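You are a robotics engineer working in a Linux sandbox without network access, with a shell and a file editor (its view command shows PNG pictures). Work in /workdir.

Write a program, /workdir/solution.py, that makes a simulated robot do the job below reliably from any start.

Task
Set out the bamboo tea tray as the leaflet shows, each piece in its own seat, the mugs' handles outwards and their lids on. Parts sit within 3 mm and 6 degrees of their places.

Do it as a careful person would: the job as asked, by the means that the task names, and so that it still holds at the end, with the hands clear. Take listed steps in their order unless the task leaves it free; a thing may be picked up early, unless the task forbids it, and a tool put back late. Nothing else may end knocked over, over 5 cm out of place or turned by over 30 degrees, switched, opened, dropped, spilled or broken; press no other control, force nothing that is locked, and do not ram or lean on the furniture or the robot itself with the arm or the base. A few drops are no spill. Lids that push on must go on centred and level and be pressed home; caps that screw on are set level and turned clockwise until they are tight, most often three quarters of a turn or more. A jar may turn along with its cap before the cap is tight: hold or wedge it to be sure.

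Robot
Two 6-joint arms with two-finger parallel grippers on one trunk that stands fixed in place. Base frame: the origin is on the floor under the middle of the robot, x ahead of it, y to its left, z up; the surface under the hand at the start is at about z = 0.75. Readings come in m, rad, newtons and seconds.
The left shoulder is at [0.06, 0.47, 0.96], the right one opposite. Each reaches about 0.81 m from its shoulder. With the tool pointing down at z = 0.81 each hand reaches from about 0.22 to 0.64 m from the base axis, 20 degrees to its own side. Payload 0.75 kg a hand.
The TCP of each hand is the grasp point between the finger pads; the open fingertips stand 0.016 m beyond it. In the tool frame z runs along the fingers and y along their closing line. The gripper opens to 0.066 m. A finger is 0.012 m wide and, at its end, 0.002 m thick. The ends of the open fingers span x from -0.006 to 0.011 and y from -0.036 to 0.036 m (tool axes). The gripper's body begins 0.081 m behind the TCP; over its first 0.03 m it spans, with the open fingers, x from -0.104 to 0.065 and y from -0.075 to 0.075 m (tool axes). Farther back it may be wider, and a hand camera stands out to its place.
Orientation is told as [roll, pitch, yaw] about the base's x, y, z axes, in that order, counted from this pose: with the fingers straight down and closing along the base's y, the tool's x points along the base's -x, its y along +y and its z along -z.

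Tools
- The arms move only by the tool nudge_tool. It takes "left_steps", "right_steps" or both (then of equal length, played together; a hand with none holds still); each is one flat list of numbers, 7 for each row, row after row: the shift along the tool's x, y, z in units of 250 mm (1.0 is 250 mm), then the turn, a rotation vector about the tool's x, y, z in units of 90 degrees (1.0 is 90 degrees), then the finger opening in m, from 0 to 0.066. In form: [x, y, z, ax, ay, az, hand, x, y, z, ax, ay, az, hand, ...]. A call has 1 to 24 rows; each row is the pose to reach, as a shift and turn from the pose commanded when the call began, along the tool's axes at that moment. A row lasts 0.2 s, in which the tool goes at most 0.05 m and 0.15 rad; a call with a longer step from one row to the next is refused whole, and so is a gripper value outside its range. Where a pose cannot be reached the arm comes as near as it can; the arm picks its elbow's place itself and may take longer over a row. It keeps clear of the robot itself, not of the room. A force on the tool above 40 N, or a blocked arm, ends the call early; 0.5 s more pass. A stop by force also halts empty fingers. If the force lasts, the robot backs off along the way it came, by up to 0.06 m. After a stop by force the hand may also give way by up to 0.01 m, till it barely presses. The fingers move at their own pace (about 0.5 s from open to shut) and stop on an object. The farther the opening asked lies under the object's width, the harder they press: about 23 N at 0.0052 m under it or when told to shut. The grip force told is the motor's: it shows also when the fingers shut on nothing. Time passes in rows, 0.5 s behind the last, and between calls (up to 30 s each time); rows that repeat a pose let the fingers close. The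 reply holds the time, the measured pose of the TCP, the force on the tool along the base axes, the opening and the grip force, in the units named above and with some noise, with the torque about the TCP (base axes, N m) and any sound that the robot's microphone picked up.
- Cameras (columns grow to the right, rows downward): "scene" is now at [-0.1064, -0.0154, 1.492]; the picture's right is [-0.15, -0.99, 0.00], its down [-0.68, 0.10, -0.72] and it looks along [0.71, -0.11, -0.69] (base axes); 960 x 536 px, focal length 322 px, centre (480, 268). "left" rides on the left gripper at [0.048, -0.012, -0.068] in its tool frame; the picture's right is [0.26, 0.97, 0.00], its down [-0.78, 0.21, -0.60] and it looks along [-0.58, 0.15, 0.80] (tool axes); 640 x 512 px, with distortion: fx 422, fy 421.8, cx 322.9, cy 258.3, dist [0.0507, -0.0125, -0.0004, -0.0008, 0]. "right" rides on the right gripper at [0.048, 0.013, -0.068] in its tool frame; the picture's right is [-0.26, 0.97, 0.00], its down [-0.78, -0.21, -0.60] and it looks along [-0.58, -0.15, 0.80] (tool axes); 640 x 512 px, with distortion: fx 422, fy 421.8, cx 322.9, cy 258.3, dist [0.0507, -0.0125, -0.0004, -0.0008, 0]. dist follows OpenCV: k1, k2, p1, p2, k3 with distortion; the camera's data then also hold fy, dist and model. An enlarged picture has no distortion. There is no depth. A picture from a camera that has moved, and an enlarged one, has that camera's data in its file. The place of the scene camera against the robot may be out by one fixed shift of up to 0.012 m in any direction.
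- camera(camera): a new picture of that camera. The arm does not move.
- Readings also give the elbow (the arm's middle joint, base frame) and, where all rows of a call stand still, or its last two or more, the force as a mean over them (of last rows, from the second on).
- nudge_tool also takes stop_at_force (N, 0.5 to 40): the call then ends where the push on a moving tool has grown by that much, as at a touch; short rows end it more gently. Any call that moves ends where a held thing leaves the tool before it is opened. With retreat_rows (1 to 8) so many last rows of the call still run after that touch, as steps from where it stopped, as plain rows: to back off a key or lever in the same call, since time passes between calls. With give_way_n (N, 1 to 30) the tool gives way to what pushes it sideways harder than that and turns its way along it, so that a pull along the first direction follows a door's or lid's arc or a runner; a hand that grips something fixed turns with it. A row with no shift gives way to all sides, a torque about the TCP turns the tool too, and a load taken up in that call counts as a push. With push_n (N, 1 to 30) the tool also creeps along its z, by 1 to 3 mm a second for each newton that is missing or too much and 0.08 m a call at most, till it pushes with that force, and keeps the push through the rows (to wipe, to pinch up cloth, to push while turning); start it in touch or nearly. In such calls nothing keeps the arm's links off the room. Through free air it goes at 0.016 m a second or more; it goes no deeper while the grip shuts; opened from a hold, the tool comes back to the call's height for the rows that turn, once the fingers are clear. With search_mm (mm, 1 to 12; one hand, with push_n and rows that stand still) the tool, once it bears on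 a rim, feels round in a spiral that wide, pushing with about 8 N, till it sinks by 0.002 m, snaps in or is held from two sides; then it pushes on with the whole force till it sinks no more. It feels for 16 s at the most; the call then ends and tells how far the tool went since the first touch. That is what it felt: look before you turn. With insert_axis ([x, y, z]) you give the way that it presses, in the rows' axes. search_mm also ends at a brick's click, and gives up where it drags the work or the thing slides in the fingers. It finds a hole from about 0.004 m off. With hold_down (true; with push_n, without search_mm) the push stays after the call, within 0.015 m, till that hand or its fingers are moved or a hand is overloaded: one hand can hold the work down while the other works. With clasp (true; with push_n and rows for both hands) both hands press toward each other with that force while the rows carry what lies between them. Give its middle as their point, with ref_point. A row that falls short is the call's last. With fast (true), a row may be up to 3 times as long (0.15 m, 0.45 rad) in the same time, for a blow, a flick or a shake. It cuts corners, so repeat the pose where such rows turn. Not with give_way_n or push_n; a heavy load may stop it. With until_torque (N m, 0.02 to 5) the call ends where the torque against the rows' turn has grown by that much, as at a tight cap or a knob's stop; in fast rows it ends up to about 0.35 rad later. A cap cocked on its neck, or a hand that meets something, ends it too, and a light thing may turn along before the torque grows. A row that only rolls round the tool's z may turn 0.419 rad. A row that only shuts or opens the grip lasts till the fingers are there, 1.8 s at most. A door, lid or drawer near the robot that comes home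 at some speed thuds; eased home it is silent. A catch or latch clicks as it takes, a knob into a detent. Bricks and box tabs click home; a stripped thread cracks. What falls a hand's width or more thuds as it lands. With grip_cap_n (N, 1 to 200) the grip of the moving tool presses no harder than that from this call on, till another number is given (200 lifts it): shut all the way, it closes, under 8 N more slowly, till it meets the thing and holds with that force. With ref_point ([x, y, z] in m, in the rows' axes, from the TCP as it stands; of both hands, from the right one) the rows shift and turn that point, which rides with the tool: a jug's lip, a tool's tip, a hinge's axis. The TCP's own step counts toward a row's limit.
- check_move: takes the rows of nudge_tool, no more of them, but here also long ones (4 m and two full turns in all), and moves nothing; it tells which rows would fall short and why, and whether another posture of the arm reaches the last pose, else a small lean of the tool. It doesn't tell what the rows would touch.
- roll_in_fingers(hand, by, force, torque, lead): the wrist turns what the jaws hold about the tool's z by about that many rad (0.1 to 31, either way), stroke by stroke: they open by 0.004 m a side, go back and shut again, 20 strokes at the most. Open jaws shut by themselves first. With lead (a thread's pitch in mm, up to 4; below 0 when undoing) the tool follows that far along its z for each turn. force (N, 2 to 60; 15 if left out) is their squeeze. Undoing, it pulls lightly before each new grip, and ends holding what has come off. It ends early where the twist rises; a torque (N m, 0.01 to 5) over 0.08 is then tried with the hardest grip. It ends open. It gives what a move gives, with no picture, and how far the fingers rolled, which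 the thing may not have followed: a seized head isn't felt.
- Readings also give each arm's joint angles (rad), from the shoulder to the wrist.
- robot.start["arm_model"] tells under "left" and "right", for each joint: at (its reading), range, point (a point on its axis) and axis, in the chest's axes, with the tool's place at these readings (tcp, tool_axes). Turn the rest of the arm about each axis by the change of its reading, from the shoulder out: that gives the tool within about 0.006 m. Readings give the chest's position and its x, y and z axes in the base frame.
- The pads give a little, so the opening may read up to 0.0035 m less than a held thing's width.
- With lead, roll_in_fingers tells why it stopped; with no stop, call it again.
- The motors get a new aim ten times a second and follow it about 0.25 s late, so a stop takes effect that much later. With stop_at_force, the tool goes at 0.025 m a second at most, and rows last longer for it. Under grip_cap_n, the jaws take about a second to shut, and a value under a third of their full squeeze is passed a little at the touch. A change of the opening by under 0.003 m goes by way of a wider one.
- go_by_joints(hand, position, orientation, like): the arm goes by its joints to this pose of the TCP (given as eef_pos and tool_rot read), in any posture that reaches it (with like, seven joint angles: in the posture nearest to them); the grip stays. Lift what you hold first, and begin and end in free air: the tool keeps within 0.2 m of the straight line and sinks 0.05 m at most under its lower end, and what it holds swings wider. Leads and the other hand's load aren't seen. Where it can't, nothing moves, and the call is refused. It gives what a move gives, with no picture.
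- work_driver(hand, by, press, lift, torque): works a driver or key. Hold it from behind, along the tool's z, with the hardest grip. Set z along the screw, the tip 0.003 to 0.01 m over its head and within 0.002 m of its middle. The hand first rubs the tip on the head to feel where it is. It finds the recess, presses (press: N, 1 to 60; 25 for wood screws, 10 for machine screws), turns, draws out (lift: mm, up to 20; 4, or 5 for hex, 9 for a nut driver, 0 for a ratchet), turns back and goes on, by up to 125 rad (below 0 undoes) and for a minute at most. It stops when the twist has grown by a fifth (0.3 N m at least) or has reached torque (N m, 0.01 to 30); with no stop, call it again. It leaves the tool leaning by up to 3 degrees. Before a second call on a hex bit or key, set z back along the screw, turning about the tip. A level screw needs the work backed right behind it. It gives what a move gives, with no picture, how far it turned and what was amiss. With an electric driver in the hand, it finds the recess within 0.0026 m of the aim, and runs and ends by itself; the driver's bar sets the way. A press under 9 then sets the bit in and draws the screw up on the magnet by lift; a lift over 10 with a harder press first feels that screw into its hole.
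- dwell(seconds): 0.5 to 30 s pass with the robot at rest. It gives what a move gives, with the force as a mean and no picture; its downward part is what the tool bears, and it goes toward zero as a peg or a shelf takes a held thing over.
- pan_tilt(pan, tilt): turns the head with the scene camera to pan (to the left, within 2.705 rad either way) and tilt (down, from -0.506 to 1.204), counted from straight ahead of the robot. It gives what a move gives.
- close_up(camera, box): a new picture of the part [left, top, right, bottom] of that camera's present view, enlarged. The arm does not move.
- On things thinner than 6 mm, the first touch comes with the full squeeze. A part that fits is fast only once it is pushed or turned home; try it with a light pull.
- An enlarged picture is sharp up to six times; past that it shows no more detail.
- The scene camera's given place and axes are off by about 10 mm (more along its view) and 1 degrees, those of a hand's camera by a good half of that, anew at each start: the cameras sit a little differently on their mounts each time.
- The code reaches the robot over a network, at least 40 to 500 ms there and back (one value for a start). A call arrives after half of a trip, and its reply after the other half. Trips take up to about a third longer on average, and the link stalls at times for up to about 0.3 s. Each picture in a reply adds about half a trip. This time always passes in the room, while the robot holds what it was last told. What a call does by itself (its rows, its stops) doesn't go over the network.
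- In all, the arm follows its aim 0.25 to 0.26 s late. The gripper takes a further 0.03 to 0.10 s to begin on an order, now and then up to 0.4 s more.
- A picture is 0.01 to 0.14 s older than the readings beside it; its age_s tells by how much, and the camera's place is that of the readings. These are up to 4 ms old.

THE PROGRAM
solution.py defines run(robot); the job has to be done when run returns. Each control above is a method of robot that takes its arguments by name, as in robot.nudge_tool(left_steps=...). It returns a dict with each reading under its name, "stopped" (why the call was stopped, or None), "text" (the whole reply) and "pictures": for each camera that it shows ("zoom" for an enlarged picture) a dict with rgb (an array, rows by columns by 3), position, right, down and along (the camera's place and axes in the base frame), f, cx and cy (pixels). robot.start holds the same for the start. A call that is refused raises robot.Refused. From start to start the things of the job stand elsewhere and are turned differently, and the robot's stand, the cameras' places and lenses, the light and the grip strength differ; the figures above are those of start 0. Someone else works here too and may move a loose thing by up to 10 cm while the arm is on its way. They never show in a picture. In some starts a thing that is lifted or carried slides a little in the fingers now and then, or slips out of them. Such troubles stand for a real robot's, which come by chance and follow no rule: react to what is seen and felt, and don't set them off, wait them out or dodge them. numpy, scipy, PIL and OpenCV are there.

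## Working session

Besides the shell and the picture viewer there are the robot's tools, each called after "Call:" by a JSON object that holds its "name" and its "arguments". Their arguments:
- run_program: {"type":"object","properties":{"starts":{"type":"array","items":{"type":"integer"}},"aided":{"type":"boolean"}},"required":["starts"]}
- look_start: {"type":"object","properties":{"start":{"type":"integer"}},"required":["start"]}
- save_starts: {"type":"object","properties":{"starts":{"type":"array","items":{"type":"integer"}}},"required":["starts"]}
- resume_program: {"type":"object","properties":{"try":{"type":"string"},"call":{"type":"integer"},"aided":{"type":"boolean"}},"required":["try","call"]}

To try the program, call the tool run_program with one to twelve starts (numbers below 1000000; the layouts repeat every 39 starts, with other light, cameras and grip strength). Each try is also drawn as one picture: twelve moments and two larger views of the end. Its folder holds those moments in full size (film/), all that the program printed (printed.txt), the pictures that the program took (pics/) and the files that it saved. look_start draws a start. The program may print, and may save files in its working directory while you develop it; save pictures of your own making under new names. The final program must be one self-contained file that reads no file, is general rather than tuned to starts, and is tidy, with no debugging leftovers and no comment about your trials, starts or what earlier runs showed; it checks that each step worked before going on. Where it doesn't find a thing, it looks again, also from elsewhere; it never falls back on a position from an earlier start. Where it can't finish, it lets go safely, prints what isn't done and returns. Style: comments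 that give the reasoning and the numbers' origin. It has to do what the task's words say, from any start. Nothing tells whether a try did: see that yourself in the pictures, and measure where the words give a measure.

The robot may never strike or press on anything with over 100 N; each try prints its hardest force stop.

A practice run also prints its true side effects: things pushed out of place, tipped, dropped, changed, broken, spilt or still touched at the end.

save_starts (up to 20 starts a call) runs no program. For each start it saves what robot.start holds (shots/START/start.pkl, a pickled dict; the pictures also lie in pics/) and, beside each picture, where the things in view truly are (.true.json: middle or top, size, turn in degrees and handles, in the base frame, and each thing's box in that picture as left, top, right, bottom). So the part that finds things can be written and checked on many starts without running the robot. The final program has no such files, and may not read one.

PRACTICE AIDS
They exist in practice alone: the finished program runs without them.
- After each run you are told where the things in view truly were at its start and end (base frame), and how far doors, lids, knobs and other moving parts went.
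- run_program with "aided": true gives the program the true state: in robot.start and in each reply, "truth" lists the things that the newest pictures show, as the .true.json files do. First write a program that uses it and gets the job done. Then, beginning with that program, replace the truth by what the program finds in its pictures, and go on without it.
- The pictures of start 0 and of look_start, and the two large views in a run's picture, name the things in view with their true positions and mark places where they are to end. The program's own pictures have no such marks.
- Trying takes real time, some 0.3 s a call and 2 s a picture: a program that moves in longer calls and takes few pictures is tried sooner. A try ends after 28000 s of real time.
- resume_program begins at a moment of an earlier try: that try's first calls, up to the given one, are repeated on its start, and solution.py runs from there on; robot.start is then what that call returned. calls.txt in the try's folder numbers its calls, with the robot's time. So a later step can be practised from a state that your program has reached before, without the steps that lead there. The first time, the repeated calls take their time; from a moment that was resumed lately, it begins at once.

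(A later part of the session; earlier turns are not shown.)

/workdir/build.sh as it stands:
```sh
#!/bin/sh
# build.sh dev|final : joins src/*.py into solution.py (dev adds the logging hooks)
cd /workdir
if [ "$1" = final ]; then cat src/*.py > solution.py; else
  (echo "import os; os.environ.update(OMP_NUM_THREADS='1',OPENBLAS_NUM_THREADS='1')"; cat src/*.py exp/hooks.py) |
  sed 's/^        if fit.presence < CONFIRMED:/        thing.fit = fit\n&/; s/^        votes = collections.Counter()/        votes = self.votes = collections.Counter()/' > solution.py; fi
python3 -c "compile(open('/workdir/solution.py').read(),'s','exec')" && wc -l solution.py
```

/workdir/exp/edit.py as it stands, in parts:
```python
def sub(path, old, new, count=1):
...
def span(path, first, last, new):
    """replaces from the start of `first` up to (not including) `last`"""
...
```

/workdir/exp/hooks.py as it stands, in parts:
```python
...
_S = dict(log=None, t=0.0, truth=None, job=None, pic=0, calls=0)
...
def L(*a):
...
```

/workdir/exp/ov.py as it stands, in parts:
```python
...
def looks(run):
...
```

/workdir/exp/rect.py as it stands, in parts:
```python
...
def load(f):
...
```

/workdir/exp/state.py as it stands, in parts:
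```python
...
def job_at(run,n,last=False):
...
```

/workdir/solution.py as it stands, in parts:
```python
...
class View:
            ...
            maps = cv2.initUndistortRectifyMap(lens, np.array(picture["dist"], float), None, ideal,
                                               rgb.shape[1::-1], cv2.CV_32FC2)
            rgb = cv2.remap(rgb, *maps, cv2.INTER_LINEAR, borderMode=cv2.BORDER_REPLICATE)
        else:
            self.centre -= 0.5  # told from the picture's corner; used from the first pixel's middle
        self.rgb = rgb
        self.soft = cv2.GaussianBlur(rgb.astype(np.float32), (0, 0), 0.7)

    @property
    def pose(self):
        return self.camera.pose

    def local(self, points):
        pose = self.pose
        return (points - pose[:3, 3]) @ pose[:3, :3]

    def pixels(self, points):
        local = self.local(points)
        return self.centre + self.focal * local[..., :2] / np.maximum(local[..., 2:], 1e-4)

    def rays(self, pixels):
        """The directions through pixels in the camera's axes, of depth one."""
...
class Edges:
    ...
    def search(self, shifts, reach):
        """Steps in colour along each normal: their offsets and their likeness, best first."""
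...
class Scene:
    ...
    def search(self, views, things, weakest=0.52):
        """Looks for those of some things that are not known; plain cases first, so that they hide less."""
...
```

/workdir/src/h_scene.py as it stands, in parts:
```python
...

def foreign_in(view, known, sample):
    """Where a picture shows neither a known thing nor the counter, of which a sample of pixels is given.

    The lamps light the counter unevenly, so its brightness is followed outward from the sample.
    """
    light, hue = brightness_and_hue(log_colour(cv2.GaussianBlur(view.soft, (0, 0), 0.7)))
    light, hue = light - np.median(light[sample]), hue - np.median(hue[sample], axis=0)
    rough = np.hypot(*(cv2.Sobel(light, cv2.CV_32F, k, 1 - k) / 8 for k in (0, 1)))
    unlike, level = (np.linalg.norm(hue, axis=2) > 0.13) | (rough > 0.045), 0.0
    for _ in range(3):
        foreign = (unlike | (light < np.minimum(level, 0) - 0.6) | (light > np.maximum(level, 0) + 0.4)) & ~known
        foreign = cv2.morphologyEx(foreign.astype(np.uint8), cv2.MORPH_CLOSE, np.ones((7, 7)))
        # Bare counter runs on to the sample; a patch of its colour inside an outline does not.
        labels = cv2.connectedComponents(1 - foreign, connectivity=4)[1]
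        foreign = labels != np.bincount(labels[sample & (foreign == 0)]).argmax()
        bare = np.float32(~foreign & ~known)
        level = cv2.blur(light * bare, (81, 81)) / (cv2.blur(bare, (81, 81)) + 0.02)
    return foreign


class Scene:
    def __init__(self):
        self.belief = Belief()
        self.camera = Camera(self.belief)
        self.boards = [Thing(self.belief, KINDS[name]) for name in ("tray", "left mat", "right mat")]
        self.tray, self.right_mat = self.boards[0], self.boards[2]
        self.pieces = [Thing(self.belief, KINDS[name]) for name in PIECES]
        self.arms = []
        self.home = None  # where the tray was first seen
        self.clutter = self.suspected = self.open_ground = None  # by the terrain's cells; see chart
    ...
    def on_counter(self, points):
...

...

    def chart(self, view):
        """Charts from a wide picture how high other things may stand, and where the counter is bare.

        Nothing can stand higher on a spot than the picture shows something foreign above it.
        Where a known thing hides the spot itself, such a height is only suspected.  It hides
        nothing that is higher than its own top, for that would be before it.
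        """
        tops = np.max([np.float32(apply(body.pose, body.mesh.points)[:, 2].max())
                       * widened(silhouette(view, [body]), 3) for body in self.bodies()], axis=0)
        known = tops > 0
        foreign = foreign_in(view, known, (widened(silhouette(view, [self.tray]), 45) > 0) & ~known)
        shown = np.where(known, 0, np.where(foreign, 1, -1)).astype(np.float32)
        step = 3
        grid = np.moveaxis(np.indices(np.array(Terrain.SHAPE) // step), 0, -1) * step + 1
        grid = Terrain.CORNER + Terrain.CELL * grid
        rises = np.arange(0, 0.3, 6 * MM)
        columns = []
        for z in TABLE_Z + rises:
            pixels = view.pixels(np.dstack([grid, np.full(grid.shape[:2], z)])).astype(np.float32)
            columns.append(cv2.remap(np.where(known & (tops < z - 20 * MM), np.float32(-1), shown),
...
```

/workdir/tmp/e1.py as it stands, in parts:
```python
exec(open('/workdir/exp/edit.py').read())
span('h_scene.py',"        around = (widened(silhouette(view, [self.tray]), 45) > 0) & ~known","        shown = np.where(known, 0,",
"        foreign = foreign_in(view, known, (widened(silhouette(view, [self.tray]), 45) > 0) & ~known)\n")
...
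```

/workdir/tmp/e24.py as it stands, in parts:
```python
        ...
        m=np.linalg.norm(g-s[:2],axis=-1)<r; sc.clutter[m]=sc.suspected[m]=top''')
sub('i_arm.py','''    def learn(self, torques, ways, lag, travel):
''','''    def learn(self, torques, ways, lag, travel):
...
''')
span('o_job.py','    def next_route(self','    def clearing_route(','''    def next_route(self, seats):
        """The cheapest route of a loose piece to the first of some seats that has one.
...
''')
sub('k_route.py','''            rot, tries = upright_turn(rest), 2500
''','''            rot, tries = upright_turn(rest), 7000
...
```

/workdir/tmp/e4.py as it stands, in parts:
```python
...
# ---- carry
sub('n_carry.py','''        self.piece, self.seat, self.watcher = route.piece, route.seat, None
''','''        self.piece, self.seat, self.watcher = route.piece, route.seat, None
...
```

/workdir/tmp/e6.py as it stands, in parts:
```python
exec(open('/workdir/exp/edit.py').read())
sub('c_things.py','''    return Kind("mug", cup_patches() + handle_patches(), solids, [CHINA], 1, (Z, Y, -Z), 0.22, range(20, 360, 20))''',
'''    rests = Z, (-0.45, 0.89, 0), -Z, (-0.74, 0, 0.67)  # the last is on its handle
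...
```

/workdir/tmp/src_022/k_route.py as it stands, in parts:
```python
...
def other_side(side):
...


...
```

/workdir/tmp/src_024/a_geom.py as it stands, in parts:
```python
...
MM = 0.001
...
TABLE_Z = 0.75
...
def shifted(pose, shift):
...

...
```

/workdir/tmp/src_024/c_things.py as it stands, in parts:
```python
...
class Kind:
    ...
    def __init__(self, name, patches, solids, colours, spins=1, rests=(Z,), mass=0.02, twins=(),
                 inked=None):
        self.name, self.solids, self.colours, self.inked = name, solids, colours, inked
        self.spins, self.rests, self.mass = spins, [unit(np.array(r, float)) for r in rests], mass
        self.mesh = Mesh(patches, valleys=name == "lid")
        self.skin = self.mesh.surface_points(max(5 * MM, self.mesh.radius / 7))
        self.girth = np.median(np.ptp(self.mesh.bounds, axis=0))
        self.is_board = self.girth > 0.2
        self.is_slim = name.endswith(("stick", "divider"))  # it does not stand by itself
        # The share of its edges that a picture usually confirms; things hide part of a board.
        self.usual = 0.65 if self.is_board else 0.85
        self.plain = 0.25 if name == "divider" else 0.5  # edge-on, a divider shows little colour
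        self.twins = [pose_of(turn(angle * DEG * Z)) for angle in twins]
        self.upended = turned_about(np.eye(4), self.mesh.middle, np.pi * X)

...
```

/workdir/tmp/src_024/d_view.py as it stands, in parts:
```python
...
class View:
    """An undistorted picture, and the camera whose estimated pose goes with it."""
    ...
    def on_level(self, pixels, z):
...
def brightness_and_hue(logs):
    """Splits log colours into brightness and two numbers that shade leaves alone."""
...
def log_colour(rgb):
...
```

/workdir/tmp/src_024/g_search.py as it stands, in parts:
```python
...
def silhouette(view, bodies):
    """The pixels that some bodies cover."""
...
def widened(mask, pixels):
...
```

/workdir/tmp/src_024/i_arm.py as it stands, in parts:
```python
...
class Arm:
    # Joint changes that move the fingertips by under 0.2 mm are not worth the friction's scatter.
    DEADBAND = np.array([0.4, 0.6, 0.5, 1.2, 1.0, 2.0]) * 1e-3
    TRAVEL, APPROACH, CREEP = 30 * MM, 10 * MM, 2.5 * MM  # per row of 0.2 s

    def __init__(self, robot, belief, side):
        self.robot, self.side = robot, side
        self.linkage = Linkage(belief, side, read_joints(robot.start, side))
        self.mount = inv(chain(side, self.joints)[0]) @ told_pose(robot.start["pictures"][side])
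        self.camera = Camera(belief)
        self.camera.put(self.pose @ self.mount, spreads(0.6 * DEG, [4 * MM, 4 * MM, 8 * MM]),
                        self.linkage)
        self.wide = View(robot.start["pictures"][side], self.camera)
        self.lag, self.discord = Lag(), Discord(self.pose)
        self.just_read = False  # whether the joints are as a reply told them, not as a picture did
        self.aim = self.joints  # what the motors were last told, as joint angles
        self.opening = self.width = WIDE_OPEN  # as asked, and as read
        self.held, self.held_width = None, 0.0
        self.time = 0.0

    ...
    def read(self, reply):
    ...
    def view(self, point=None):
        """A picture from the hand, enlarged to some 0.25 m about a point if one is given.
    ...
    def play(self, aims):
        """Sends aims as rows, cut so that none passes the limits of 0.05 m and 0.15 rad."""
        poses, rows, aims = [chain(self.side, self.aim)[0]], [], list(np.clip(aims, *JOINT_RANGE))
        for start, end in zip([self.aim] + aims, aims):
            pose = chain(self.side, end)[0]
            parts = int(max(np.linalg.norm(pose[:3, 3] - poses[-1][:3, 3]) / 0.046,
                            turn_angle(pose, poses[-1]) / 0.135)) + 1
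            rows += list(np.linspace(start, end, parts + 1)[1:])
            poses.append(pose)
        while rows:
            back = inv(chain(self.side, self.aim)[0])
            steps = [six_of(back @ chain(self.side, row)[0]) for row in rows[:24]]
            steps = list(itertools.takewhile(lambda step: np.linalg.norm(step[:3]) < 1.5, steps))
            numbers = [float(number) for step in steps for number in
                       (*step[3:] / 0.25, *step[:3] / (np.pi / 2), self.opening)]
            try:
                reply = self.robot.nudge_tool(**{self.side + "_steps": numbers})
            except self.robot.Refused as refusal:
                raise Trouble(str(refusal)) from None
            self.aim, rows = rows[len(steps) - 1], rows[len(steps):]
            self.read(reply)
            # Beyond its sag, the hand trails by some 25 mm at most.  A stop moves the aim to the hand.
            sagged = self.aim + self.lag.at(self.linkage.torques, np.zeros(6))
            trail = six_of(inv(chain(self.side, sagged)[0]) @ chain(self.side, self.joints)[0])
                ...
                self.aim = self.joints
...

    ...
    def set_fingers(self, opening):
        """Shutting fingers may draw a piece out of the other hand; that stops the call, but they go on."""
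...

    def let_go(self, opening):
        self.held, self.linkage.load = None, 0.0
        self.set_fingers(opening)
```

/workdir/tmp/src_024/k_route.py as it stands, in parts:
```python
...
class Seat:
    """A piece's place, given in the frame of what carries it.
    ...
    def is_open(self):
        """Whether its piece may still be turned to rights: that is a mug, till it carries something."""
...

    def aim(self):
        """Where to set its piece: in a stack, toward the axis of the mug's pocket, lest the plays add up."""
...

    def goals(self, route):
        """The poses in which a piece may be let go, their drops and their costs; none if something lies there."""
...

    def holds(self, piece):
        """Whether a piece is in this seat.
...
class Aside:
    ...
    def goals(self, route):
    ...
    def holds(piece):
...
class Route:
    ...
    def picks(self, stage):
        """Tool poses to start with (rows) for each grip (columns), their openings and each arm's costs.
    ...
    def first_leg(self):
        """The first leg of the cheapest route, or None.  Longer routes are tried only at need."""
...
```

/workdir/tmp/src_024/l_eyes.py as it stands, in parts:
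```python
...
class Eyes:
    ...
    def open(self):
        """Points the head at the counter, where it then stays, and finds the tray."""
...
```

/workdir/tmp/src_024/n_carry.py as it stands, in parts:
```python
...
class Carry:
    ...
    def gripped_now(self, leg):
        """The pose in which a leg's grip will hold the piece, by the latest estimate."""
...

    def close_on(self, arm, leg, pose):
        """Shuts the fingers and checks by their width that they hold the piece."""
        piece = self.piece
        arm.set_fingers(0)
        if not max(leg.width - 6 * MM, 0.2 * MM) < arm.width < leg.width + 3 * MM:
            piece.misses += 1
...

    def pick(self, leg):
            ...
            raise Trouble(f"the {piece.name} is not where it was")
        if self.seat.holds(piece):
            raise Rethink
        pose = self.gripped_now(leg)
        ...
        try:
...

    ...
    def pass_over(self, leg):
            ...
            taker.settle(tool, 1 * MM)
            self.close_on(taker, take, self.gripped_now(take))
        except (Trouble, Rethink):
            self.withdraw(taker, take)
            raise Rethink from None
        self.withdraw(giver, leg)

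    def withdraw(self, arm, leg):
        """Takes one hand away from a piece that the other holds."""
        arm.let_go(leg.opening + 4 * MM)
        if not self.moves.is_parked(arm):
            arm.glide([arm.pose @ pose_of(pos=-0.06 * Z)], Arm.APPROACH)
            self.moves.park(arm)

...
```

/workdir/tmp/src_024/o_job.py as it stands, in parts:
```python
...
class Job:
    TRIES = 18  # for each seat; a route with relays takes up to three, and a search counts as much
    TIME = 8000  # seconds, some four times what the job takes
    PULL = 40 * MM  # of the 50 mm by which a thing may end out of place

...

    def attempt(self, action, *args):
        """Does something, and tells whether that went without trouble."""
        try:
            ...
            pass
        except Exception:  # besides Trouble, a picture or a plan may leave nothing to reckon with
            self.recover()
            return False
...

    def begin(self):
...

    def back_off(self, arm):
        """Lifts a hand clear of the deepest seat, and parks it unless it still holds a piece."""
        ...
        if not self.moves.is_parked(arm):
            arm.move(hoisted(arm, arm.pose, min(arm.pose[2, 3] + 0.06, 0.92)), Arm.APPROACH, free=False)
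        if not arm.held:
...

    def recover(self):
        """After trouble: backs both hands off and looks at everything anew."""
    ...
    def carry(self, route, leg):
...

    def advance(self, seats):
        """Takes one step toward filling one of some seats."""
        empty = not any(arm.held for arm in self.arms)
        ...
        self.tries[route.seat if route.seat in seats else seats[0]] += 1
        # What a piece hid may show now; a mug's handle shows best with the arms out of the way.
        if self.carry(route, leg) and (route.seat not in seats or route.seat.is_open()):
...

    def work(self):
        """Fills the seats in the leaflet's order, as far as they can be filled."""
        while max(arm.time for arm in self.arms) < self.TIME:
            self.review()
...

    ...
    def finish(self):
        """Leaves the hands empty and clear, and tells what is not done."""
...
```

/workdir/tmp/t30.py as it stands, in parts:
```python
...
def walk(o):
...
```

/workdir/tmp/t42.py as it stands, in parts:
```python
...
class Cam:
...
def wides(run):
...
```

```bash
cd /workdir && cat > tmp/e2.py <<'E'
exec(open('/workdir/exp/edit.py').read())
# chart
span('h_scene.py',"def foreign_in(","class Scene:\n","")
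sub('h_scene.py',"        foreign = foreign_in(view, known, (widened(silhouette(view, [self.tray]), 45) > 0) & ~known)\n        shown = np.where(known, 0, np.where(foreign, 1, -1))",
    "        shown = np.where(known, 0, np.where(self.foreign_in(view, known), 1, -1))")
sub('h_scene.py',"    def chart(self, view):\n",'''    def foreign_in(self, view, known):
        """Where a picture shows neither a known thing nor the counter.

        The lamps light the counter unevenly, so its brightness is followed outward from the tray.
        """
        around = (widened(silhouette(view, [self.tray]), 45) > 0) & ~known
        counter = self.on_counter(view.on_level(np.dstack(np.indices(known.shape)[::-1]), TABLE_Z))
        light, hue = brightness_and_hue(log_colour(cv2.GaussianBlur(view.soft, (0, 0), 0.7)))
        light, hue = light - np.median(light[around]), hue - np.median(hue[around], axis=0)
        rough = np.hypot(*(cv2.Sobel(light, cv2.CV_32F, k, 1 - k) / 8 for k in (0, 1)))
        unlike, level = (np.linalg.norm(hue, axis=2) > 0.13) | (rough > 0.045), 0.0
        for _ in range(3):
            foreign = unlike | (light < np.minimum(level, 0) - 0.6) | (light > np.maximum(level, 0) + 0.4)
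            foreign = cv2.morphologyEx(np.uint8(foreign & ~known), cv2.MORPH_CLOSE, np.ones((7, 7)))
            # Bare counter runs on to the tray; a patch of its colour inside an outline does not.
            labels = cv2.connectedComponents(1 - foreign, connectivity=4)[1]
            foreign = labels != np.bincount(labels[around & (foreign == 0)]).argmax()
            bare = np.float32(counter & ~foreign & ~known)
            level = cv2.blur(light * bare, (81, 81)) / (cv2.blur(bare, (81, 81)) + 0.02)
        return foreign

    def chart(self, view):
''')
# grip cap
sub('c_things.py',"        # The share of its edges that","        self.is_frail = name.endswith((\"carton\", \"milk\"))  # it bears one hand's squeeze, not that of two\n        # The share of its edges that")
sub('i_arm.py',"  # per row of 0.2 s\n","  # per row of 0.2 s\n    FIRM, GENTLE = 200, 10  # caps on the grip in N: none, and under half of its full 23\n")
sub('i_arm.py',"        self.held, self.held_width = None, 0.0\n","        self.cap = self.told_cap = self.FIRM\n        self.held, self.held_width = None, 0.0\n")
sub('i_arm.py','''            try:
                reply = self.robot.nudge_tool(**{self.side + "_steps": numbers})
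''','''            options = {} if self.cap == self.told_cap else {"grip_cap_n": self.cap}
            try:
                reply = self.robot.nudge_tool(**{self.side + "_steps": numbers}, **options)
''')
sub('i_arm.py',"            self.aim, rows = rows[len(steps) - 1], rows[len(steps):]\n","            self.aim, self.told_cap, rows = rows[len(steps) - 1], self.cap, rows[len(steps):]\n")
sub('i_arm.py',"    def let_go(self, opening):\n",'''    def shut(self, cap=FIRM):
        if self.opening or cap != self.cap:
            self.cap = cap
            self.set_fingers(0)

    def let_go(self, opening):
''')
sub('o_job.py',"        arm.set_fingers(0)\n","        arm.shut()\n")
sub('n_carry.py',"    def close_on(self, arm, leg, pose):","    def close_on(self, arm, leg, pose, cap=Arm.FIRM):")
sub('n_carry.py',"        arm.set_fingers(0)\n","        arm.shut(cap)\n")
sub('n_carry.py','''            self.close_on(taker, take, self.gripped_now(take))
        except (Trouble, Rethink):
            self.withdraw(taker, take)
            raise Rethink from None
        self.withdraw(giver, leg)
''','''            giver.shut(Arm.GENTLE if self.piece.kind.is_frail else Arm.FIRM)
            self.close_on(taker, take, self.gripped_now(take), giver.cap)
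        except (Trouble, Rethink):
            self.withdraw(taker, take)
            raise Rethink from None
        self.withdraw(giver, leg)
''')
sub('n_carry.py','''        arm.let_go(leg.opening + 4 * MM)
''','''        arm.let_go(leg.opening + 4 * MM)
        self.moves.arms[other_side(arm.side)].shut()
''')
# slower retreats
sub('o_job.py',"    def back_off(self, arm):","    def back_off(self, arm, pace):")
sub('o_job.py',"min(arm.pose[2, 3] + 0.06, 0.92)), Arm.APPROACH, free=False)","min(arm.pose[2, 3] + 0.06, 0.92)), pace, free=False)")
sub('o_job.py','''            for _ in range(3):
                with contextlib.suppress(Trouble):
                    self.back_off(arm)
''','''            for pace in (Arm.APPROACH, 1.6 * Arm.CREEP, 0.8 * Arm.CREEP):  # far out, haste reads as a force
                with contextlib.suppress(Trouble):
                    self.back_off(arm, pace)
''')
# centring after release
span('k_route.py',"    def aim(self):","    def goals(self, route):",'''    def to_axis(self, pose):
        """The level way from a pose to its axis; in a stack that is the lowest pocket's, lest the plays add up."""
        lowest = self
        while np.isfinite(self.within) and isinstance(lowest.base, Seat):
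            lowest = lowest.base
        return (lowest.pose() - pose)[:3, 3] * [1, 1, 0]

    def aim(self):
        pose = self.pose()
        return shifted(pose, np.clip(0.4 * self.to_axis(pose), -0.6 * MM, 0.6 * MM))

    def is_off_centre(self, piece):
        """Whether a piece sits within a look's error of the task's 3 mm."""
        return (np.isfinite(self.within) and self.holds(piece)
                and np.linalg.norm(self.to_axis(piece.pose)) > 2.5 * MM)

''')
sub('n_carry.py',"        if self.seat.holds(piece):\n","        if self.seat.holds(piece) and not self.seat.is_off_centre(piece):\n")
sub('o_job.py',"    def advance(self, seats):\n",'''    def centre(self, seat, piece):
        """Sets a piece anew that has slid to its seat's edge as the fingers opened."""
        for _ in range(2):
            route = seat.is_off_centre(piece) and Route(self.scene, piece, seat, self.rng)
            leg = route and route.first_leg()
            if not (leg and leg.seated and self.carry(route, leg)):
                return

    def advance(self, seats):
''')
span('o_job.py',"        # What a piece hid may show now;","    def work(self):",'''        if not self.carry(route, leg):
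            return
        if route.seat in seats:
            self.centre(route.seat, route.piece)
        # What a piece hid may show now; a mug's handle shows best with the arms out of the way.
        if route.seat not in seats or route.seat.is_open():
            self.recover()

''')
sub('o_job.py',"TIME = 8000  # seconds, some four times what the job takes","TIME = 5000  # seconds, two and a half times what the job usually takes")
E
python3 tmp/e2.py && sed -i 's/new=foreign_in(v,known,.*/new=job.scene.foreign_in(v,known)/' tmp/t43.py && python3 tmp/t43.py; cp exp/mode.py exp/mode_full.py; cat > exp/mode.py <<'E'
def mode(robot):
    _S['limit'] = 800
    job = Job(robot); job.begin()
    y = [p for p in job.scene.pieces if p.name == 'yellow carton'][0]
    if y.pose[2, 2] < 0.7:
        job.steps = [job.steps[0], job.steps[4][1:2]]
        fl = Route.first_leg
        def first(self):
            if self.kind.is_frail and not self.holder:
                self.kind.is_slim = True; Route.HANDOVER = -2.0
                ts = Route.to_seat
                Route.to_seat = lambda s, side, g: ts(s, side, g) + (20 if side == 'right' else 0)
                try: return fl(self)
                finally: self.kind.is_slim = False; Route.HANDOVER = 3.0; Route.to_seat = ts
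            return fl(self)
        Route.first_leg = first
    else:
        job.steps = [job.steps[6][:1], job.steps[7][:1], job.steps[8][:1]]
        n = collections.Counter()
        def off(seat, piece):
            if seat.kind.name == 'mug' or not seat.holds(piece): return False
            n[seat] += 1; L('NOTE off', seat.to_axis(piece.pose) * 1e3)
            return n[seat] < 3
        Seat.is_off_centre = off
    job.work(); job.finish()
E
./build.sh dev
```

```text
023_start122 4 0; 023_start42 0 0; 023_start53 0 0; 023_start55 3589 0; 023_start61 2551 0; 023_start71 4192 0; 023_start72 26 0; 023_start74 21 0; 023_start75 1644 0; 023_start76 3165 0; 023_start77 30919 0; 024_start116 0 0; 024_start161 0 0; 024_start41 464 0; 024_start45 3178 0; 024_start47 1279 0; 024_start49 519 0; 024_start51 1876 0; 024_start52 3 0; 024_start54 513 0; 024_start78 22676 0; 024_start85 0 0; 024_start92 0 0; 3728 solution.py
```

```bash
cd /workdir && python3 - <<'E'
exec(open('/workdir/exp/edit.py').read())
sub('h_scene.py',"""a patch of its colour inside an outline does not.
            labels = cv2.connectedComponents(1 - foreign, connectivity=4)[1]
""","""a patch of its colour inside an outline or behind an arm does not.
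            labels = cv2.connectedComponents((1 - foreign) * (counter | ~known), connectivity=4)[1]
""")
E
python3 tmp/t43.py; ./build.sh dev
```

```text
023_start122 4 15944; 023_start42 0 59686; 023_start53 0 40404; 023_start55 3589 45773; 023_start61 2551 43861; 023_start71 4192 18262; 023_start72 26 20367; 023_start74 21 23033; 023_start75 1644 57728; 023_start76 3165 14799; 023_start77 3945 17234; 024_start116 0 24818; 024_start161 0 22366; 024_start41 464 56451; 024_start45 3178 18427; 024_start47 1279 38239; 024_start49 519 73199; 024_start51 1876 51624; 024_start52 3 19558; 024_start54 513 62519; 024_start78 22567 40; 024_start85 0 31360; 024_start92 0 24477; 3728 solution.py
```

View /workdir/tmp/a.png

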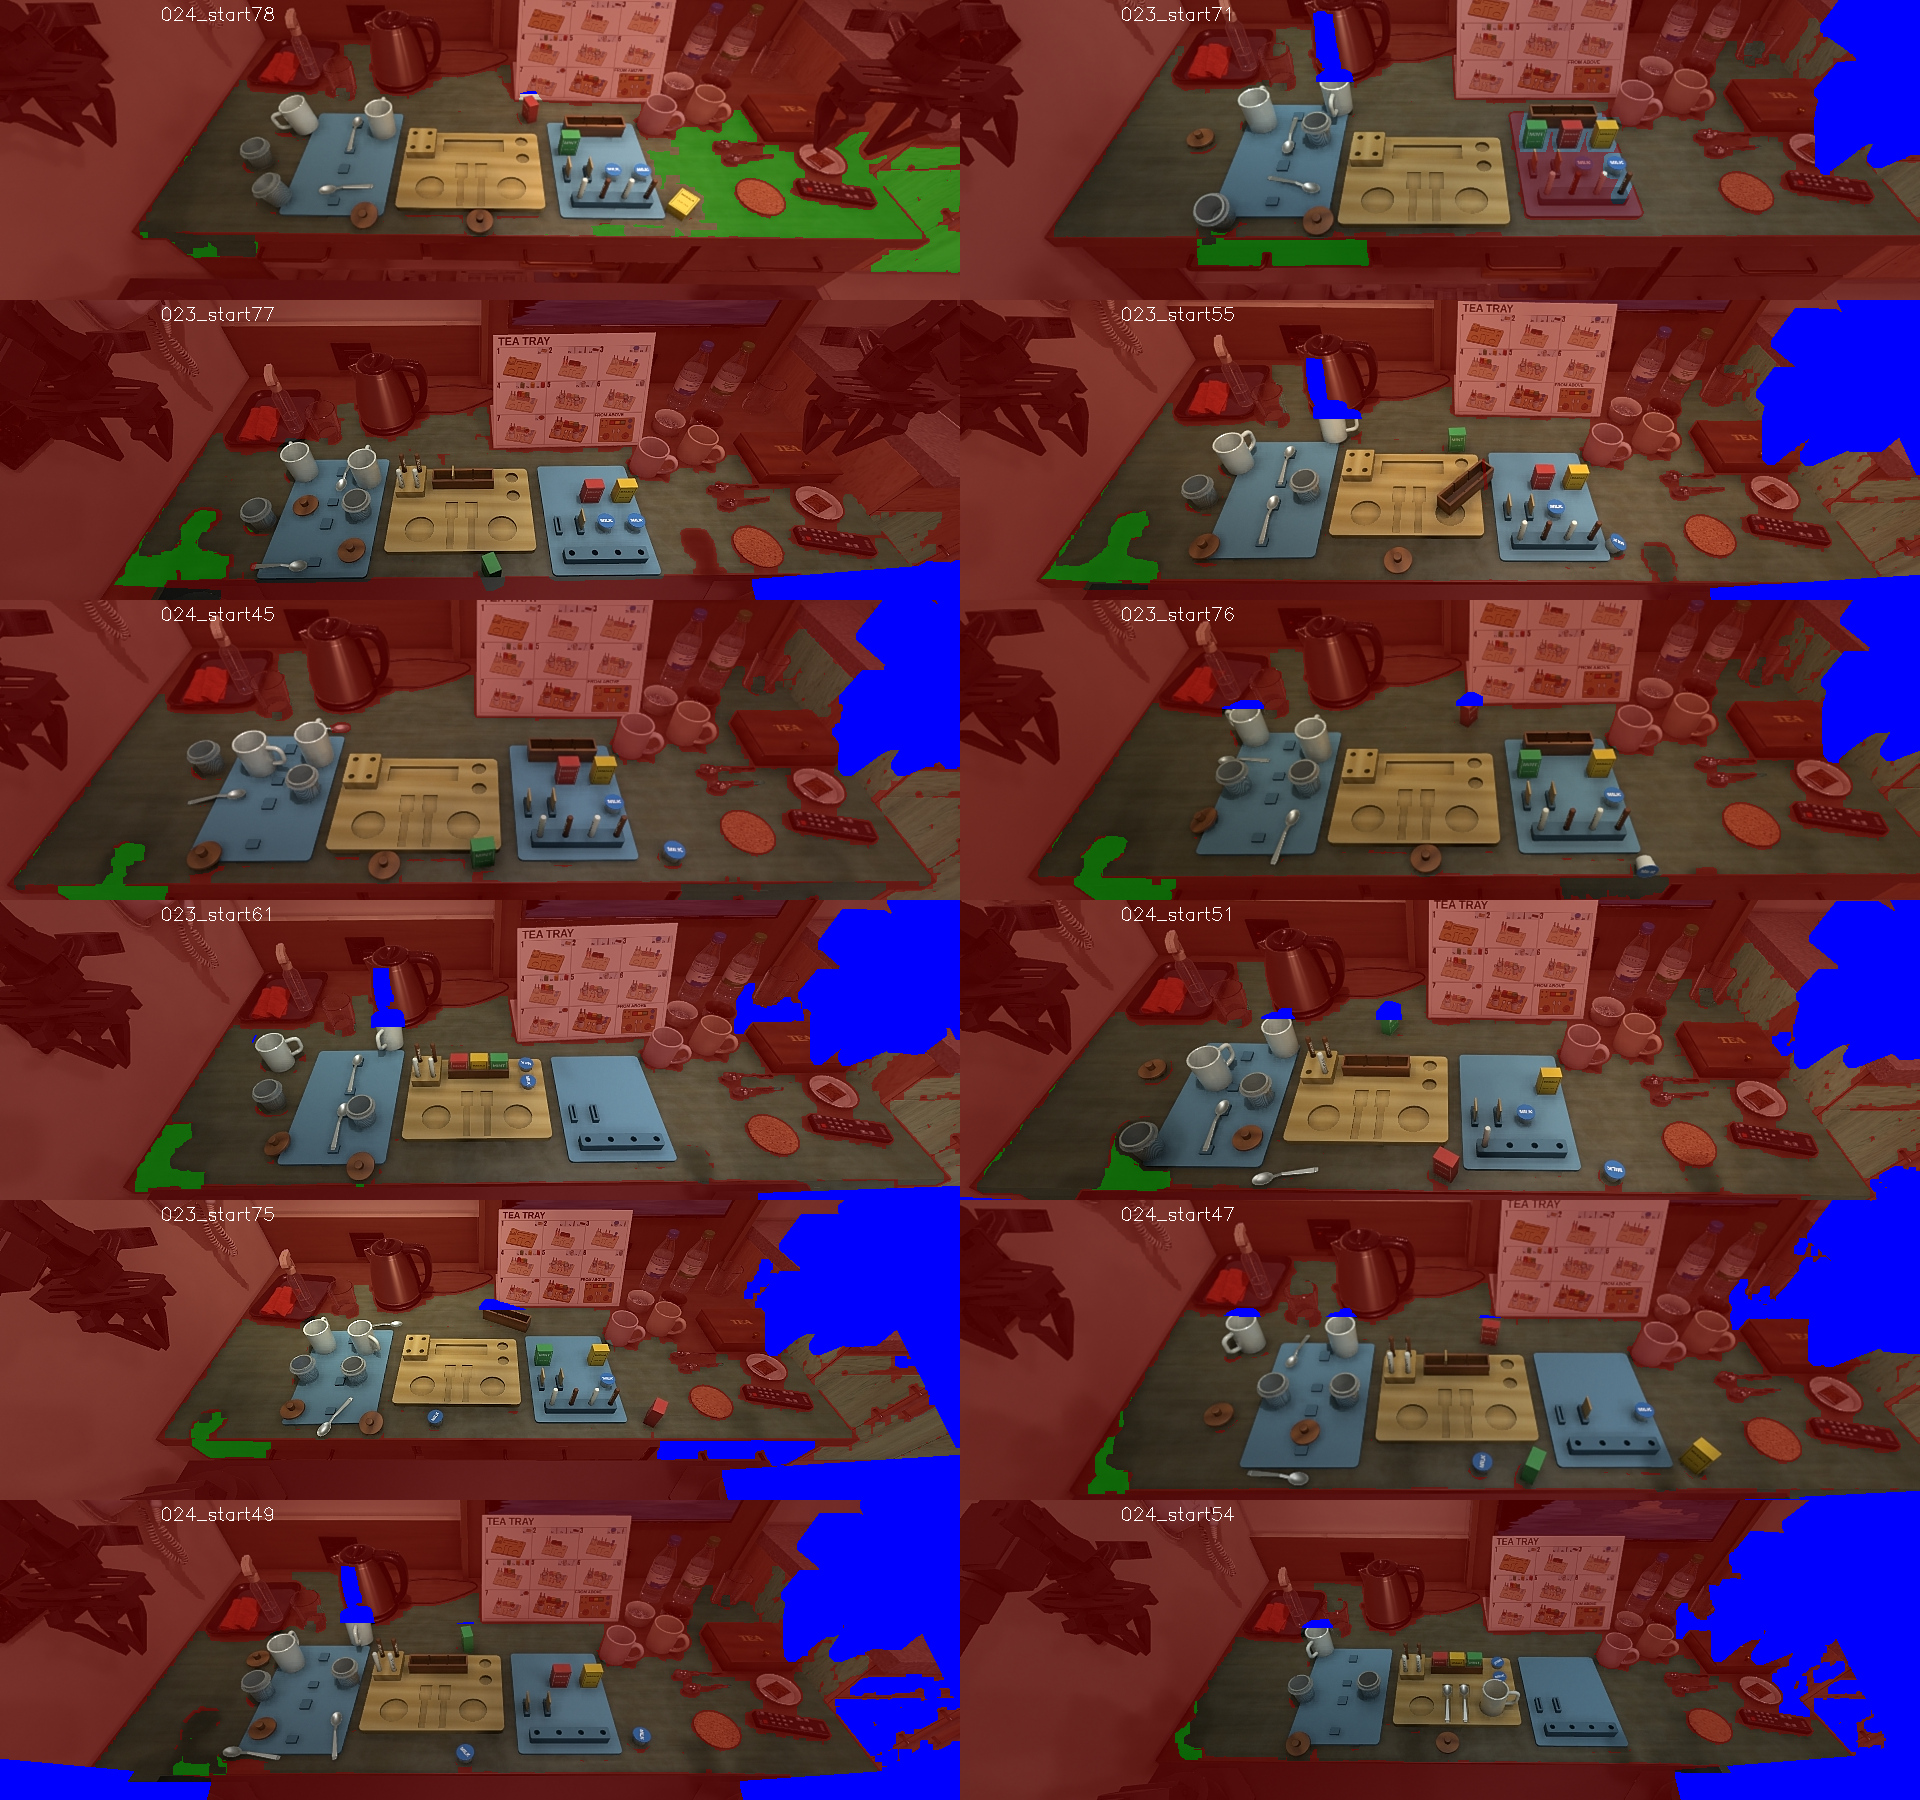

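```bash
cd /workdir && cat > tmp/t44.py <<'E'
import sys; sys.argv=sys.argv[:1]
exec(open('/workdir/tmp/t42.py').read())
for r in sorted(glob.glob('/workdir/runs/02[34]_start*/looks.pkl')):
    run=r.split('/')[-2]
    W=[w for w in wides(run) if w[0]>40]
    L=looks(run); c,f=W[0]
    job=job_at(run,c); sc=job.scene; d=L[max(k for k in L if k<=c and L[k]['tag'].endswith('_zoom'))]; v=View(load(f),Cam(d['cam']))
    class A:
        veils=Arm.veils; fingers=Arm.fingers; held=None
    def costs():
        o=[]
        for p in sc.pieces:
            if p.known and not p.kind.is_slim:
                rt=Route(sc,p,job.seats[0],job.rng); o.append((p.name,min(x.min() for x in rt.picks(1)[2].values()),sum(np.isfinite(x).sum() for x in rt.picks(0)[2].values())))
        return o
    old=costs()
    for s_,p,w,pl in d['arms']:
        a=A(); a.side,a.pose,a.width,a.linkage=s_,p,w,A(); a.linkage.places=pl; sc.arms.append(a)
    sc.chart(v); sc.arms=[]
    print(run,['%s %.1f>%.1f n%d>%d'%(a[0],a[1],b[1],a[2],b[2]) for a,b in zip(old,costs()) if not abs(a[1]-b[1])<0.2 or abs(a[2]-b[2])>0.15*a[2]],flush=True)
E
(python3 tmp/t44.py > tmp/t44.txt 2>&1 &)
```

```text
(no output)
```

Call:
{"name": "run_program", "arguments": {"starts": [78,41]}}

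```text
start 78: the program ran to its end; ended at 447 s after 242 calls; force stops 0; side effects: none; picture: runs/025_start78/film.png
truly, at the start (base frame, m): bamboo tea tray middle [0.54, 0.005, 0.77], turned -90.0 degrees; infuser mug middle [0.643, 0.481, 0.794], turned 110.0 degrees; tea infuser middle [0.523, 0.533, 0.782], turned 150.0 degrees; wooden mug lid middle [0.358, 0.243, 0.77], turned 158.0 degrees; tray spoon middle [0.437, 0.302, 0.764], turned 9.0 degrees; infuser mug middle [0.646, 0.246, 0.801], turned 0.0 degrees; tea infuser middle [0.407, 0.452, 0.787], turned 39.0 degrees; wooden mug lid middle [0.371, -0.012, 0.764], turned -171.0 degrees; tray spoon middle [0.615, 0.322, 0.771], turned -90.0 degrees; tea organiser middle [0.64, -0.312, 0.778], turned -90.0 degrees; divider middle [0.485, -0.222, 0.784], turned -90.0 degrees; milk portion middle [0.485, -0.33, 0.771], turned -90.0 degrees; divider middle [0.485, -0.272, 0.784], turned -90.0 degrees; milk portion middle [0.485, -0.4, 0.771], turned -90.0 degrees; breakfast tea carton middle [0.701, -0.148, 0.782], turned 21.0 degrees; masala tea carton middle [0.398, -0.473, 0.763], turned -136.0 degrees
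truly, at the end (base frame, m): bamboo tea tray middle [0.504, 0.009, 0.77], turned -90.0 degrees; infuser mug middle [0.643, 0.481, 0.794], turned 110.0 degrees; tea infuser middle [0.523, 0.533, 0.782], turned 150.0 degrees; wooden mug lid middle [0.358, 0.243, 0.77], turned 158.0 degrees; tray spoon middle [0.437, 0.302, 0.764], turned 9.0 degrees; infuser mug middle [0.646, 0.246, 0.801], turned 0.0 degrees; tea infuser middle [0.407, 0.452, 0.787], turned 39.0 degrees; wooden mug lid middle [0.355, -0.012, 0.764], turned -171.0 degrees; tray spoon middle [0.615, 0.322, 0.771], turned -90.0 degrees; tea organiser middle [0.579, 0.005, 0.776], turned -91.0 degrees; divider middle [0.485, -0.222, 0.784], turned -90.0 degrees; milk portion middle [0.485, -0.33, 0.771], turned -90.0 degrees; divider middle [0.485, -0.272, 0.784], turned -90.0 degrees; milk portion middle [0.485, -0.4, 0.771], turned -90.0 degrees; breakfast tea carton middle [0.701, -0.148, 0.782], turned 21.0 degrees; masala tea carton middle [0.58, 0.003, 0.792], turned 89.0 degrees
Not done: one coffee stick is not in its seat.
Not done: one coffee stick is not in its seat.
Not done: one sugar stick is not in its seat.
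Not done: one sugar stick is not in its seat.
Not done: one divider is not in its seat.
Not done: one divider is not in its seat.
Not done: one milk is not in its seat.
Not done: one milk is not in its seat.
Not done: one red carton is not in its seat.
Not done: one green carton is not in its seat.
Not done: one spoon is not in its seat.
Not done: one spoon is not in its seat.
Not done: one mug is not in its seat.
Not done: one mug is not in its seat.
Not done: one infuser is not in its seat.
Not done: one infuser is not in its seat.
Not done: one lid is not in its seat.
Not done: one lid is not in its seat.

start 41: the program ran to its end; ended at 511 s after 298 calls; force stops 0; side effects: none; picture: runs/025_start41/film.png
truly, at the start (base frame, m): bamboo tea tray middle [0.44, -0.045, 0.77], turned -90.0 degrees; infuser mug middle [0.553, 0.428, 0.793], turned -165.0 degrees; tea infuser middle [0.436, 0.192, 0.79], turned 170.0 degrees; wooden mug lid middle [0.274, 0.374, 0.772], turned 15.0 degrees; tray spoon middle [0.355, 0.272, 0.771], turned -90.0 degrees; infuser mug middle [0.548, 0.192, 0.801], turned 90.0 degrees; tea infuser middle [0.42, 0.434, 0.782], turned -5.0 degrees; wooden mug lid middle [0.325, 0.196, 0.772], turned -90.0 degrees; tray spoon middle [0.548, 0.339, 0.764], turned 98.0 degrees; tea organiser middle [0.54, -0.362, 0.778], turned -90.0 degrees; divider middle [0.385, -0.272, 0.784], turned -90.0 degrees; milk portion middle [0.238, -0.105, 0.763], turned 80.0 degrees; divider middle [0.385, -0.322, 0.784], turned -90.0 degrees; milk portion middle [0.294, -0.54, 0.763], turned -146.0 degrees; breakfast tea carton middle [0.465, -0.362, 0.79], turned -90.0 degrees; masala tea carton middle [0.465, -0.44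, 0.79], turned -90.0 degrees
truly, at the end (base frame, m): bamboo tea tray middle [0.44, -0.045, 0.77], turned -90.0 degrees; infuser mug middle [0.553, 0.428, 0.793], turned -165.0 degrees; tea infuser middle [0.436, 0.192, 0.79], turned 170.0 degrees; wooden mug lid middle [0.378, -0.141, 0.863], turned 133.0 degrees; tray spoon middle [0.355, 0.272, 0.771], turned -90.0 degrees; infuser mug middle [0.378, -0.157, 0.801], turned -90.0 degrees; tea infuser middle [0.378, -0.141, 0.823], turned 70.0 degrees; wooden mug lid middle [0.325, 0.196, 0.772], turned -90.0 degrees; tray spoon middle [0.548, 0.339, 0.764], turned 98.0 degrees; tea organiser middle [0.54, -0.362, 0.778], turned -90.0 degrees; divider middle [0.385, -0.272, 0.784], turned -90.0 degrees; milk portion middle [0.238, -0.105, 0.763], turned 80.0 degrees; divider middle [0.385, -0.322, 0.784], turned -90.0 degrees; milk portion middle [0.294, -0.54, 0.763], turned -146.0 degrees; breakfast tea carton middle [0.465, -0.362, 0.79], turned -90.0 degrees; masala tea carton middle [0.465, -0.44, 0.79], turned -90.0 degrees
Not done: one organiser is not in its seat.
Not done: one coffee stick is not in its seat.
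Not done: one coffee stick is not in its seat.
Not done: one sugar stick is not in its seat.
Not done: one sugar stick is not in its seat.
Not done: one divider is not in its seat.
Not done: one divider is not in its seat.
Not done: one milk is not in its seat.
Not done: one milk is not in its seat.
Not done: one red carton is not in its seat.
Not done: one yellow carton is not in its seat.
Not done: one green carton is not in its seat.
Not done: one spoon is not in its seat.
Not done: one spoon is not in its seat.
Not done: one mug is not in its seat.
Not done: one infuser is not in its seat.
Not done: one lid is not in its seat.
```

```bash
cd /workdir; cat tmp/t44.txt; grep -E "CARRY|fingers|NOTE|TROUBLE|STOPPED|inhand" runs/025_start78/log.txt | tail -n 26 | cut -c1-210; grep -E "CARRY|NOTE|TROUBLE|STOPPED" runs/025_start41/log.txt | cut -c1-200
```

```text
023_start122 []
023_start42 []
023_start53 ['mug 8.5>9.0 n6>5']
023_start55 ['lid 0.0>0.0 n358>419']
023_start61 ['mug 0.6>1.5 n115>115']
/workdir/tmp/t44.py:20: RuntimeWarning: invalid value encountered in scalar subtract
  print(run,['%s %.1f>%.1f n%d>%d'%(a[0],a[1],b[1],a[2],b[2]) for a,b in zip(old,costs()) if not abs(a[1]-b[1])<0.2 or abs(a[2]-b[2])>0.15*a[2]],flush=True)
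023_start71 ['red carton 0.7>0.4 n136>136', 'milk inf>inf n0>0']
023_start72 []
023_start74 []
023_start75 ['spoon inf>inf n0>0']
023_start76 ['red carton inf>inf n0>0']
023_start77 []
024_start116 []
024_start161 []
024_start41 []
024_start45 []
024_start47 []
024_start49 []
024_start51 ['infuser 0.0>0.0 n226>418']
024_start52 []
024_start54 []
024_start78 []
024_start85 ['mug 0.5>0.7 n246>246']
024_start92 ['mug 8.9>8.9 n6>5']
 215.1 c109  check organiser True 0.83  inhand [ 0.3 -3.1  0.   3.6  0.1  0.8] toseat [ 0.2 -0.3  0.2  0.6  2.  20. ] 
 224.6 c116  check organiser True 0.75  inhand [ 0.2 -3.1 -0.   3.7  0.   0.6] toseat [ 0.5 -0.5  0.   2.8  1.9 14. ] 
 228.7 c120  check organiser True 0.78  inhand [ 0.2 -3.  -0.   3.7 -0.1  0.7] toseat [-0.3  0.1  0.3 -2.4 -0.9 11.7] 
 237.9 c127  check organiser True 0.80  inhand [ 0.1 -2.9 -0.   3.7 -0.1  0.7] toseat [ 0.3 -0.3  0.3  0.3  0.3 11.4] 
 241.9 c131  check organiser True 0.80  inhand [ 0.1 -2.9 -0.   3.7 -0.1  0.6] toseat [ 0.  -0.1  0.  -0.6 -0.2 13.9] 
 244.4 c134  check organiser True 0.80  inhand [ 0.1 -2.8 -0.1  3.7 -0.2  0.7] toseat [-0.  -0.2  0.1 -0.4 -1.4  5.9] 
 246.7 c137  check organiser True 0.81  inhand [ 0.1 -2.8 -0.1  3.7 -0.2  0.7] toseat [ 0.1 -0.1 -0.   0.3 -0.6  1.5] 
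 248.3 c138    fingers r asked 14.0 read 13.7
 281.4 c159 NOTE hunt []
 292.7 c161 NOTE ends yellow carton -0.00 
 297.4 c163 NOTE ends yellow carton 0.01 
 302.1 c165 NOTE ends yellow carton -0.01 
 302.1 c165 CARRY yellow carton [ 400.1 -472.7  762.3] tilt 90 seat [0. 0. 4.] right cost 2.3 w43 pad[-1.7  0.  31.4] lean 20>60 HAND left cost 0.0 w43 pad[-1.4  0.  55.8] lean 60>50 seat drop 0 cpu 46
 318.4 c174    fingers r asked 0.0 read 40.7
 333.4 c180  check yellow carton True 0.68  inhand [ 0.   0.5 -0.2  0.3 -0.1  0.9] 
 351.8 c193    fingers r asked 0.0 read 42.1
 353.6 c194    fingers l asked 0.0 read 41.8
 354.8 c195    fingers r asked 57.0 read 56.8
 355.8 c196    fingers l asked 0.0 read 41.0
 393.4 c209  check yellow carton True 0.86  inhand [ 0.  -0.   0.  -0.8 -0.   1.7] toseat [-0.  -0.1 -0.  -3.1 -0.6 74. ] 
 396.6 c213  check yellow carton True 0.82  inhand [ 0.  -0.   0.1 -0.8 -0.   1.7] toseat [-0.5 -0.3 -0.1 -0.5 -3.4 61.4] 
 405.9 c220  check yellow carton True 0.79  inhand [-0.   0.1 -0.  -0.9 -0.   1.8] toseat [ 0.1  0.3 -0.1 -0.5 -0.2 43.4] 
 408.8 c223  check yellow carton True 0.78  inhand [-0.5  0.4 -0.7 -1.3 -0.   2. ] toseat [ 1.3  0.7 -0.4 -1.5  1.7 24.2] 
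 411.7 c226  check yellow carton True 0.75  inhand [-0.5 -0.2 -0.7 -0.9  0.   2.1] toseat [ 0.2 -0.3  0.2  0.  -0.1 12.8] 
 414.9 c229  check yellow carton True 0.62  inhand [-0.7 -2.2 -0.6 -0.6 -0.   1.6] toseat [ 0.1 -2.3  0.3  2.8 -1.   1.1] 
 416.6 c230    fingers l asked 53.0 read 52.9
  72.2 c42 CARRY mug [548.7 190.8 800.8] tilt 0 seat [-62. -96.   8.] left cost 3.0 w5 pad[-6.2 30.5 73.2] lean 0>0 relay [352.  -23.8 766.1] cpu 15
 153.3 c75 CARRY mug [368.6 -23.8 808.9] tilt 0 seat [-62. -96.   8.] right cost 0.2 w5 pad[-31.1  -0.8  73.2] lean 0>0 seat drop 0 cpu 20
 223.6 c121 CARRY infuser [420.4 433.1 782. ] tilt 0 seat [ 0.  0. 33.] left cost 1.4 w56 pad[ 0.  -0.8 61.9] lean 40>40 seat drop 0 cpu 24
 302.0 c171 NOTE off [ 0.   0.4 -0. ]
 302.0 c171 CARRY infuser [ 377.4 -143.4  823.7] tilt 0 seat [ 0.  0. 33.] right cost 0.0 w56 pad[ 0.   0.  59.7] lean 0>0 seat drop 0 cpu 28
 322.9 c178 NOTE off [ 0.   0.4 -0. ]
 370.5 c217 NOTE off [-0.6 -0.6 -0. ]
 370.5 c217 CARRY lid [274.5 372.9 772.9] tilt 0 seat [ 0.  0. 59.] left cost 0.8 w16 pad[ 0.   0.5 18.4] lean 40>40 seat drop 0 cpu 32
 440.9 c259 NOTE off [ 0.1  0.2 -0. ]
 440.9 c259 CARRY lid [ 377.4 -143.1  864.2] tilt 1 seat [ 0.  0. 59.] right cost 0.0 w16 pad[ 0.   0.  18.2] lean 1>0 seat drop 0 cpu 35
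 461.4 c267 NOTE off [ 0.1  0.2 -0. ]
 496.8 c293 NOTE off [-0.4  0.  -0. ]
```

```bash
cd /workdir && cp exp/mode_full.py exp/mode.py && python3 - <<'E'
exec(open('/workdir/exp/edit.py').read())
sub('o_job.py',"""        except Exception:  # besides Trouble, a picture or a plan may leave nothing to reckon with
""","""        except Exception as trouble:  # besides Trouble, a picture or a plan may leave nothing to reckon with
            print(f"Looking anew at {self.time:.0f} s: {trouble}.")
""")
sub('o_job.py',"    def attempt(self, action, *args):\n","""    @property
    def time(self):
        return max(arm.time for arm in self.arms)

    def attempt(self, action, *args):
""")
sub('o_job.py',"while max(arm.time for arm in self.arms) < self.TIME:","while self.time < self.TIME:")
E
./build.sh final; sed -n 1,45p solution.py; awk 'length>116{print FILENAME": "FNR": "length}' solution.py; grep -n -i -E "\b(trial|debug|todo|earlier run|runs showed|start [0-9]|layout|truth|pickle|open\(|imwrite|print\()" solution.py | cut -c1-160; python3 - <<'E'
import ast,collections,re
s=open('/workdir/solution.py').read(); t=ast.parse(s)
w=collections.Counter(re.findall(r'\w+',s))
names=[n.name for n in ast.walk(t) if isinstance(n,(ast.FunctionDef,ast.ClassDef))]+[n.id for n in ast.walk(t) if isinstance(n,ast.Name) and isinstance(n.ctx,ast.Store)]+[n.attr for n in ast.walk(t) if isinstance(n,ast.Attribute) and isinstance(n.ctx,ast.Store)]+[a.asname or a.name for n in ast.walk(t) if isinstance(n,(ast.Import,ast.ImportFrom)) for a in n.names]
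print('unused',{n for n in names if w[n]<2})
import builtins
d=set(names)|{a.arg for a in ast.walk(t) if isinstance(a,ast.arg)}|set(dir(builtins))|{n.name for n in ast.walk(t) if isinstance(n,ast.ExceptHandler)}
print('undefined',{n.id for n in ast.walk(t) if isinstance(n,ast.Name)}-d)
print([l for l in s.split('\n') if re.search(r'\.fit\b|\.votes\b|\bos\.|\.tag\b',l)])
E
python3 -c "import solution; print('ok')"; df -h /workdir | tail -1; du -sh runs
```

```text
3586 solution.py
import collections
import contextlib
import copy
import functools
import itertools

import cv2
import numpy as np
from scipy.spatial import Delaunay
from scipy.spatial.transform import Rotation

MM = 0.001
DEG = np.pi / 180
X, Y, Z = np.eye(3)
TABLE_Z = 0.75
SIDES = ("left", "right")


# --------------------------------------------------------------------------
# Rigid motions.  A pose is a 4x4 matrix; a twist is (turn, shift) in the base
# frame, so that a point p moves by turn x p + shift.
# --------------------------------------------------------------------------

def turn(vector):
    return cv2.Rodrigues(np.asarray(vector, float))[0]


def turn_vector(rot):
    return Rotation.from_matrix(rot).as_rotvec()


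def turn_angle(a, b):
    """The angle between the orientations of two poses."""
    return float(np.arccos(np.clip((np.sum(a[:3, :3] * b[:3, :3]) - 1) / 2, -1, 1)))


def pose_of(rot=None, pos=None):
    pose = np.eye(4)
    if rot is not None:
        pose[:3, :3] = rot
    if pos is not None:
        pose[:3, 3] = pos
    return pose


solution.py: 885: 117
solution.py: 3365: 117
2657:    def open(self):
3239:            print(f"Looking anew at {self.time:.0f} s: {trouble}.")
3247:        self.eyes.open()
3571:                print(f"Not done: one {seat.kind.name} is not in its seat.")
3584:        print(f"Stopped: {trouble}.")
unused {'__len__'}
undefined set()
[]
ok
/dev/vda        252G  7.8G   74G  10% /
6.1G	runs
```

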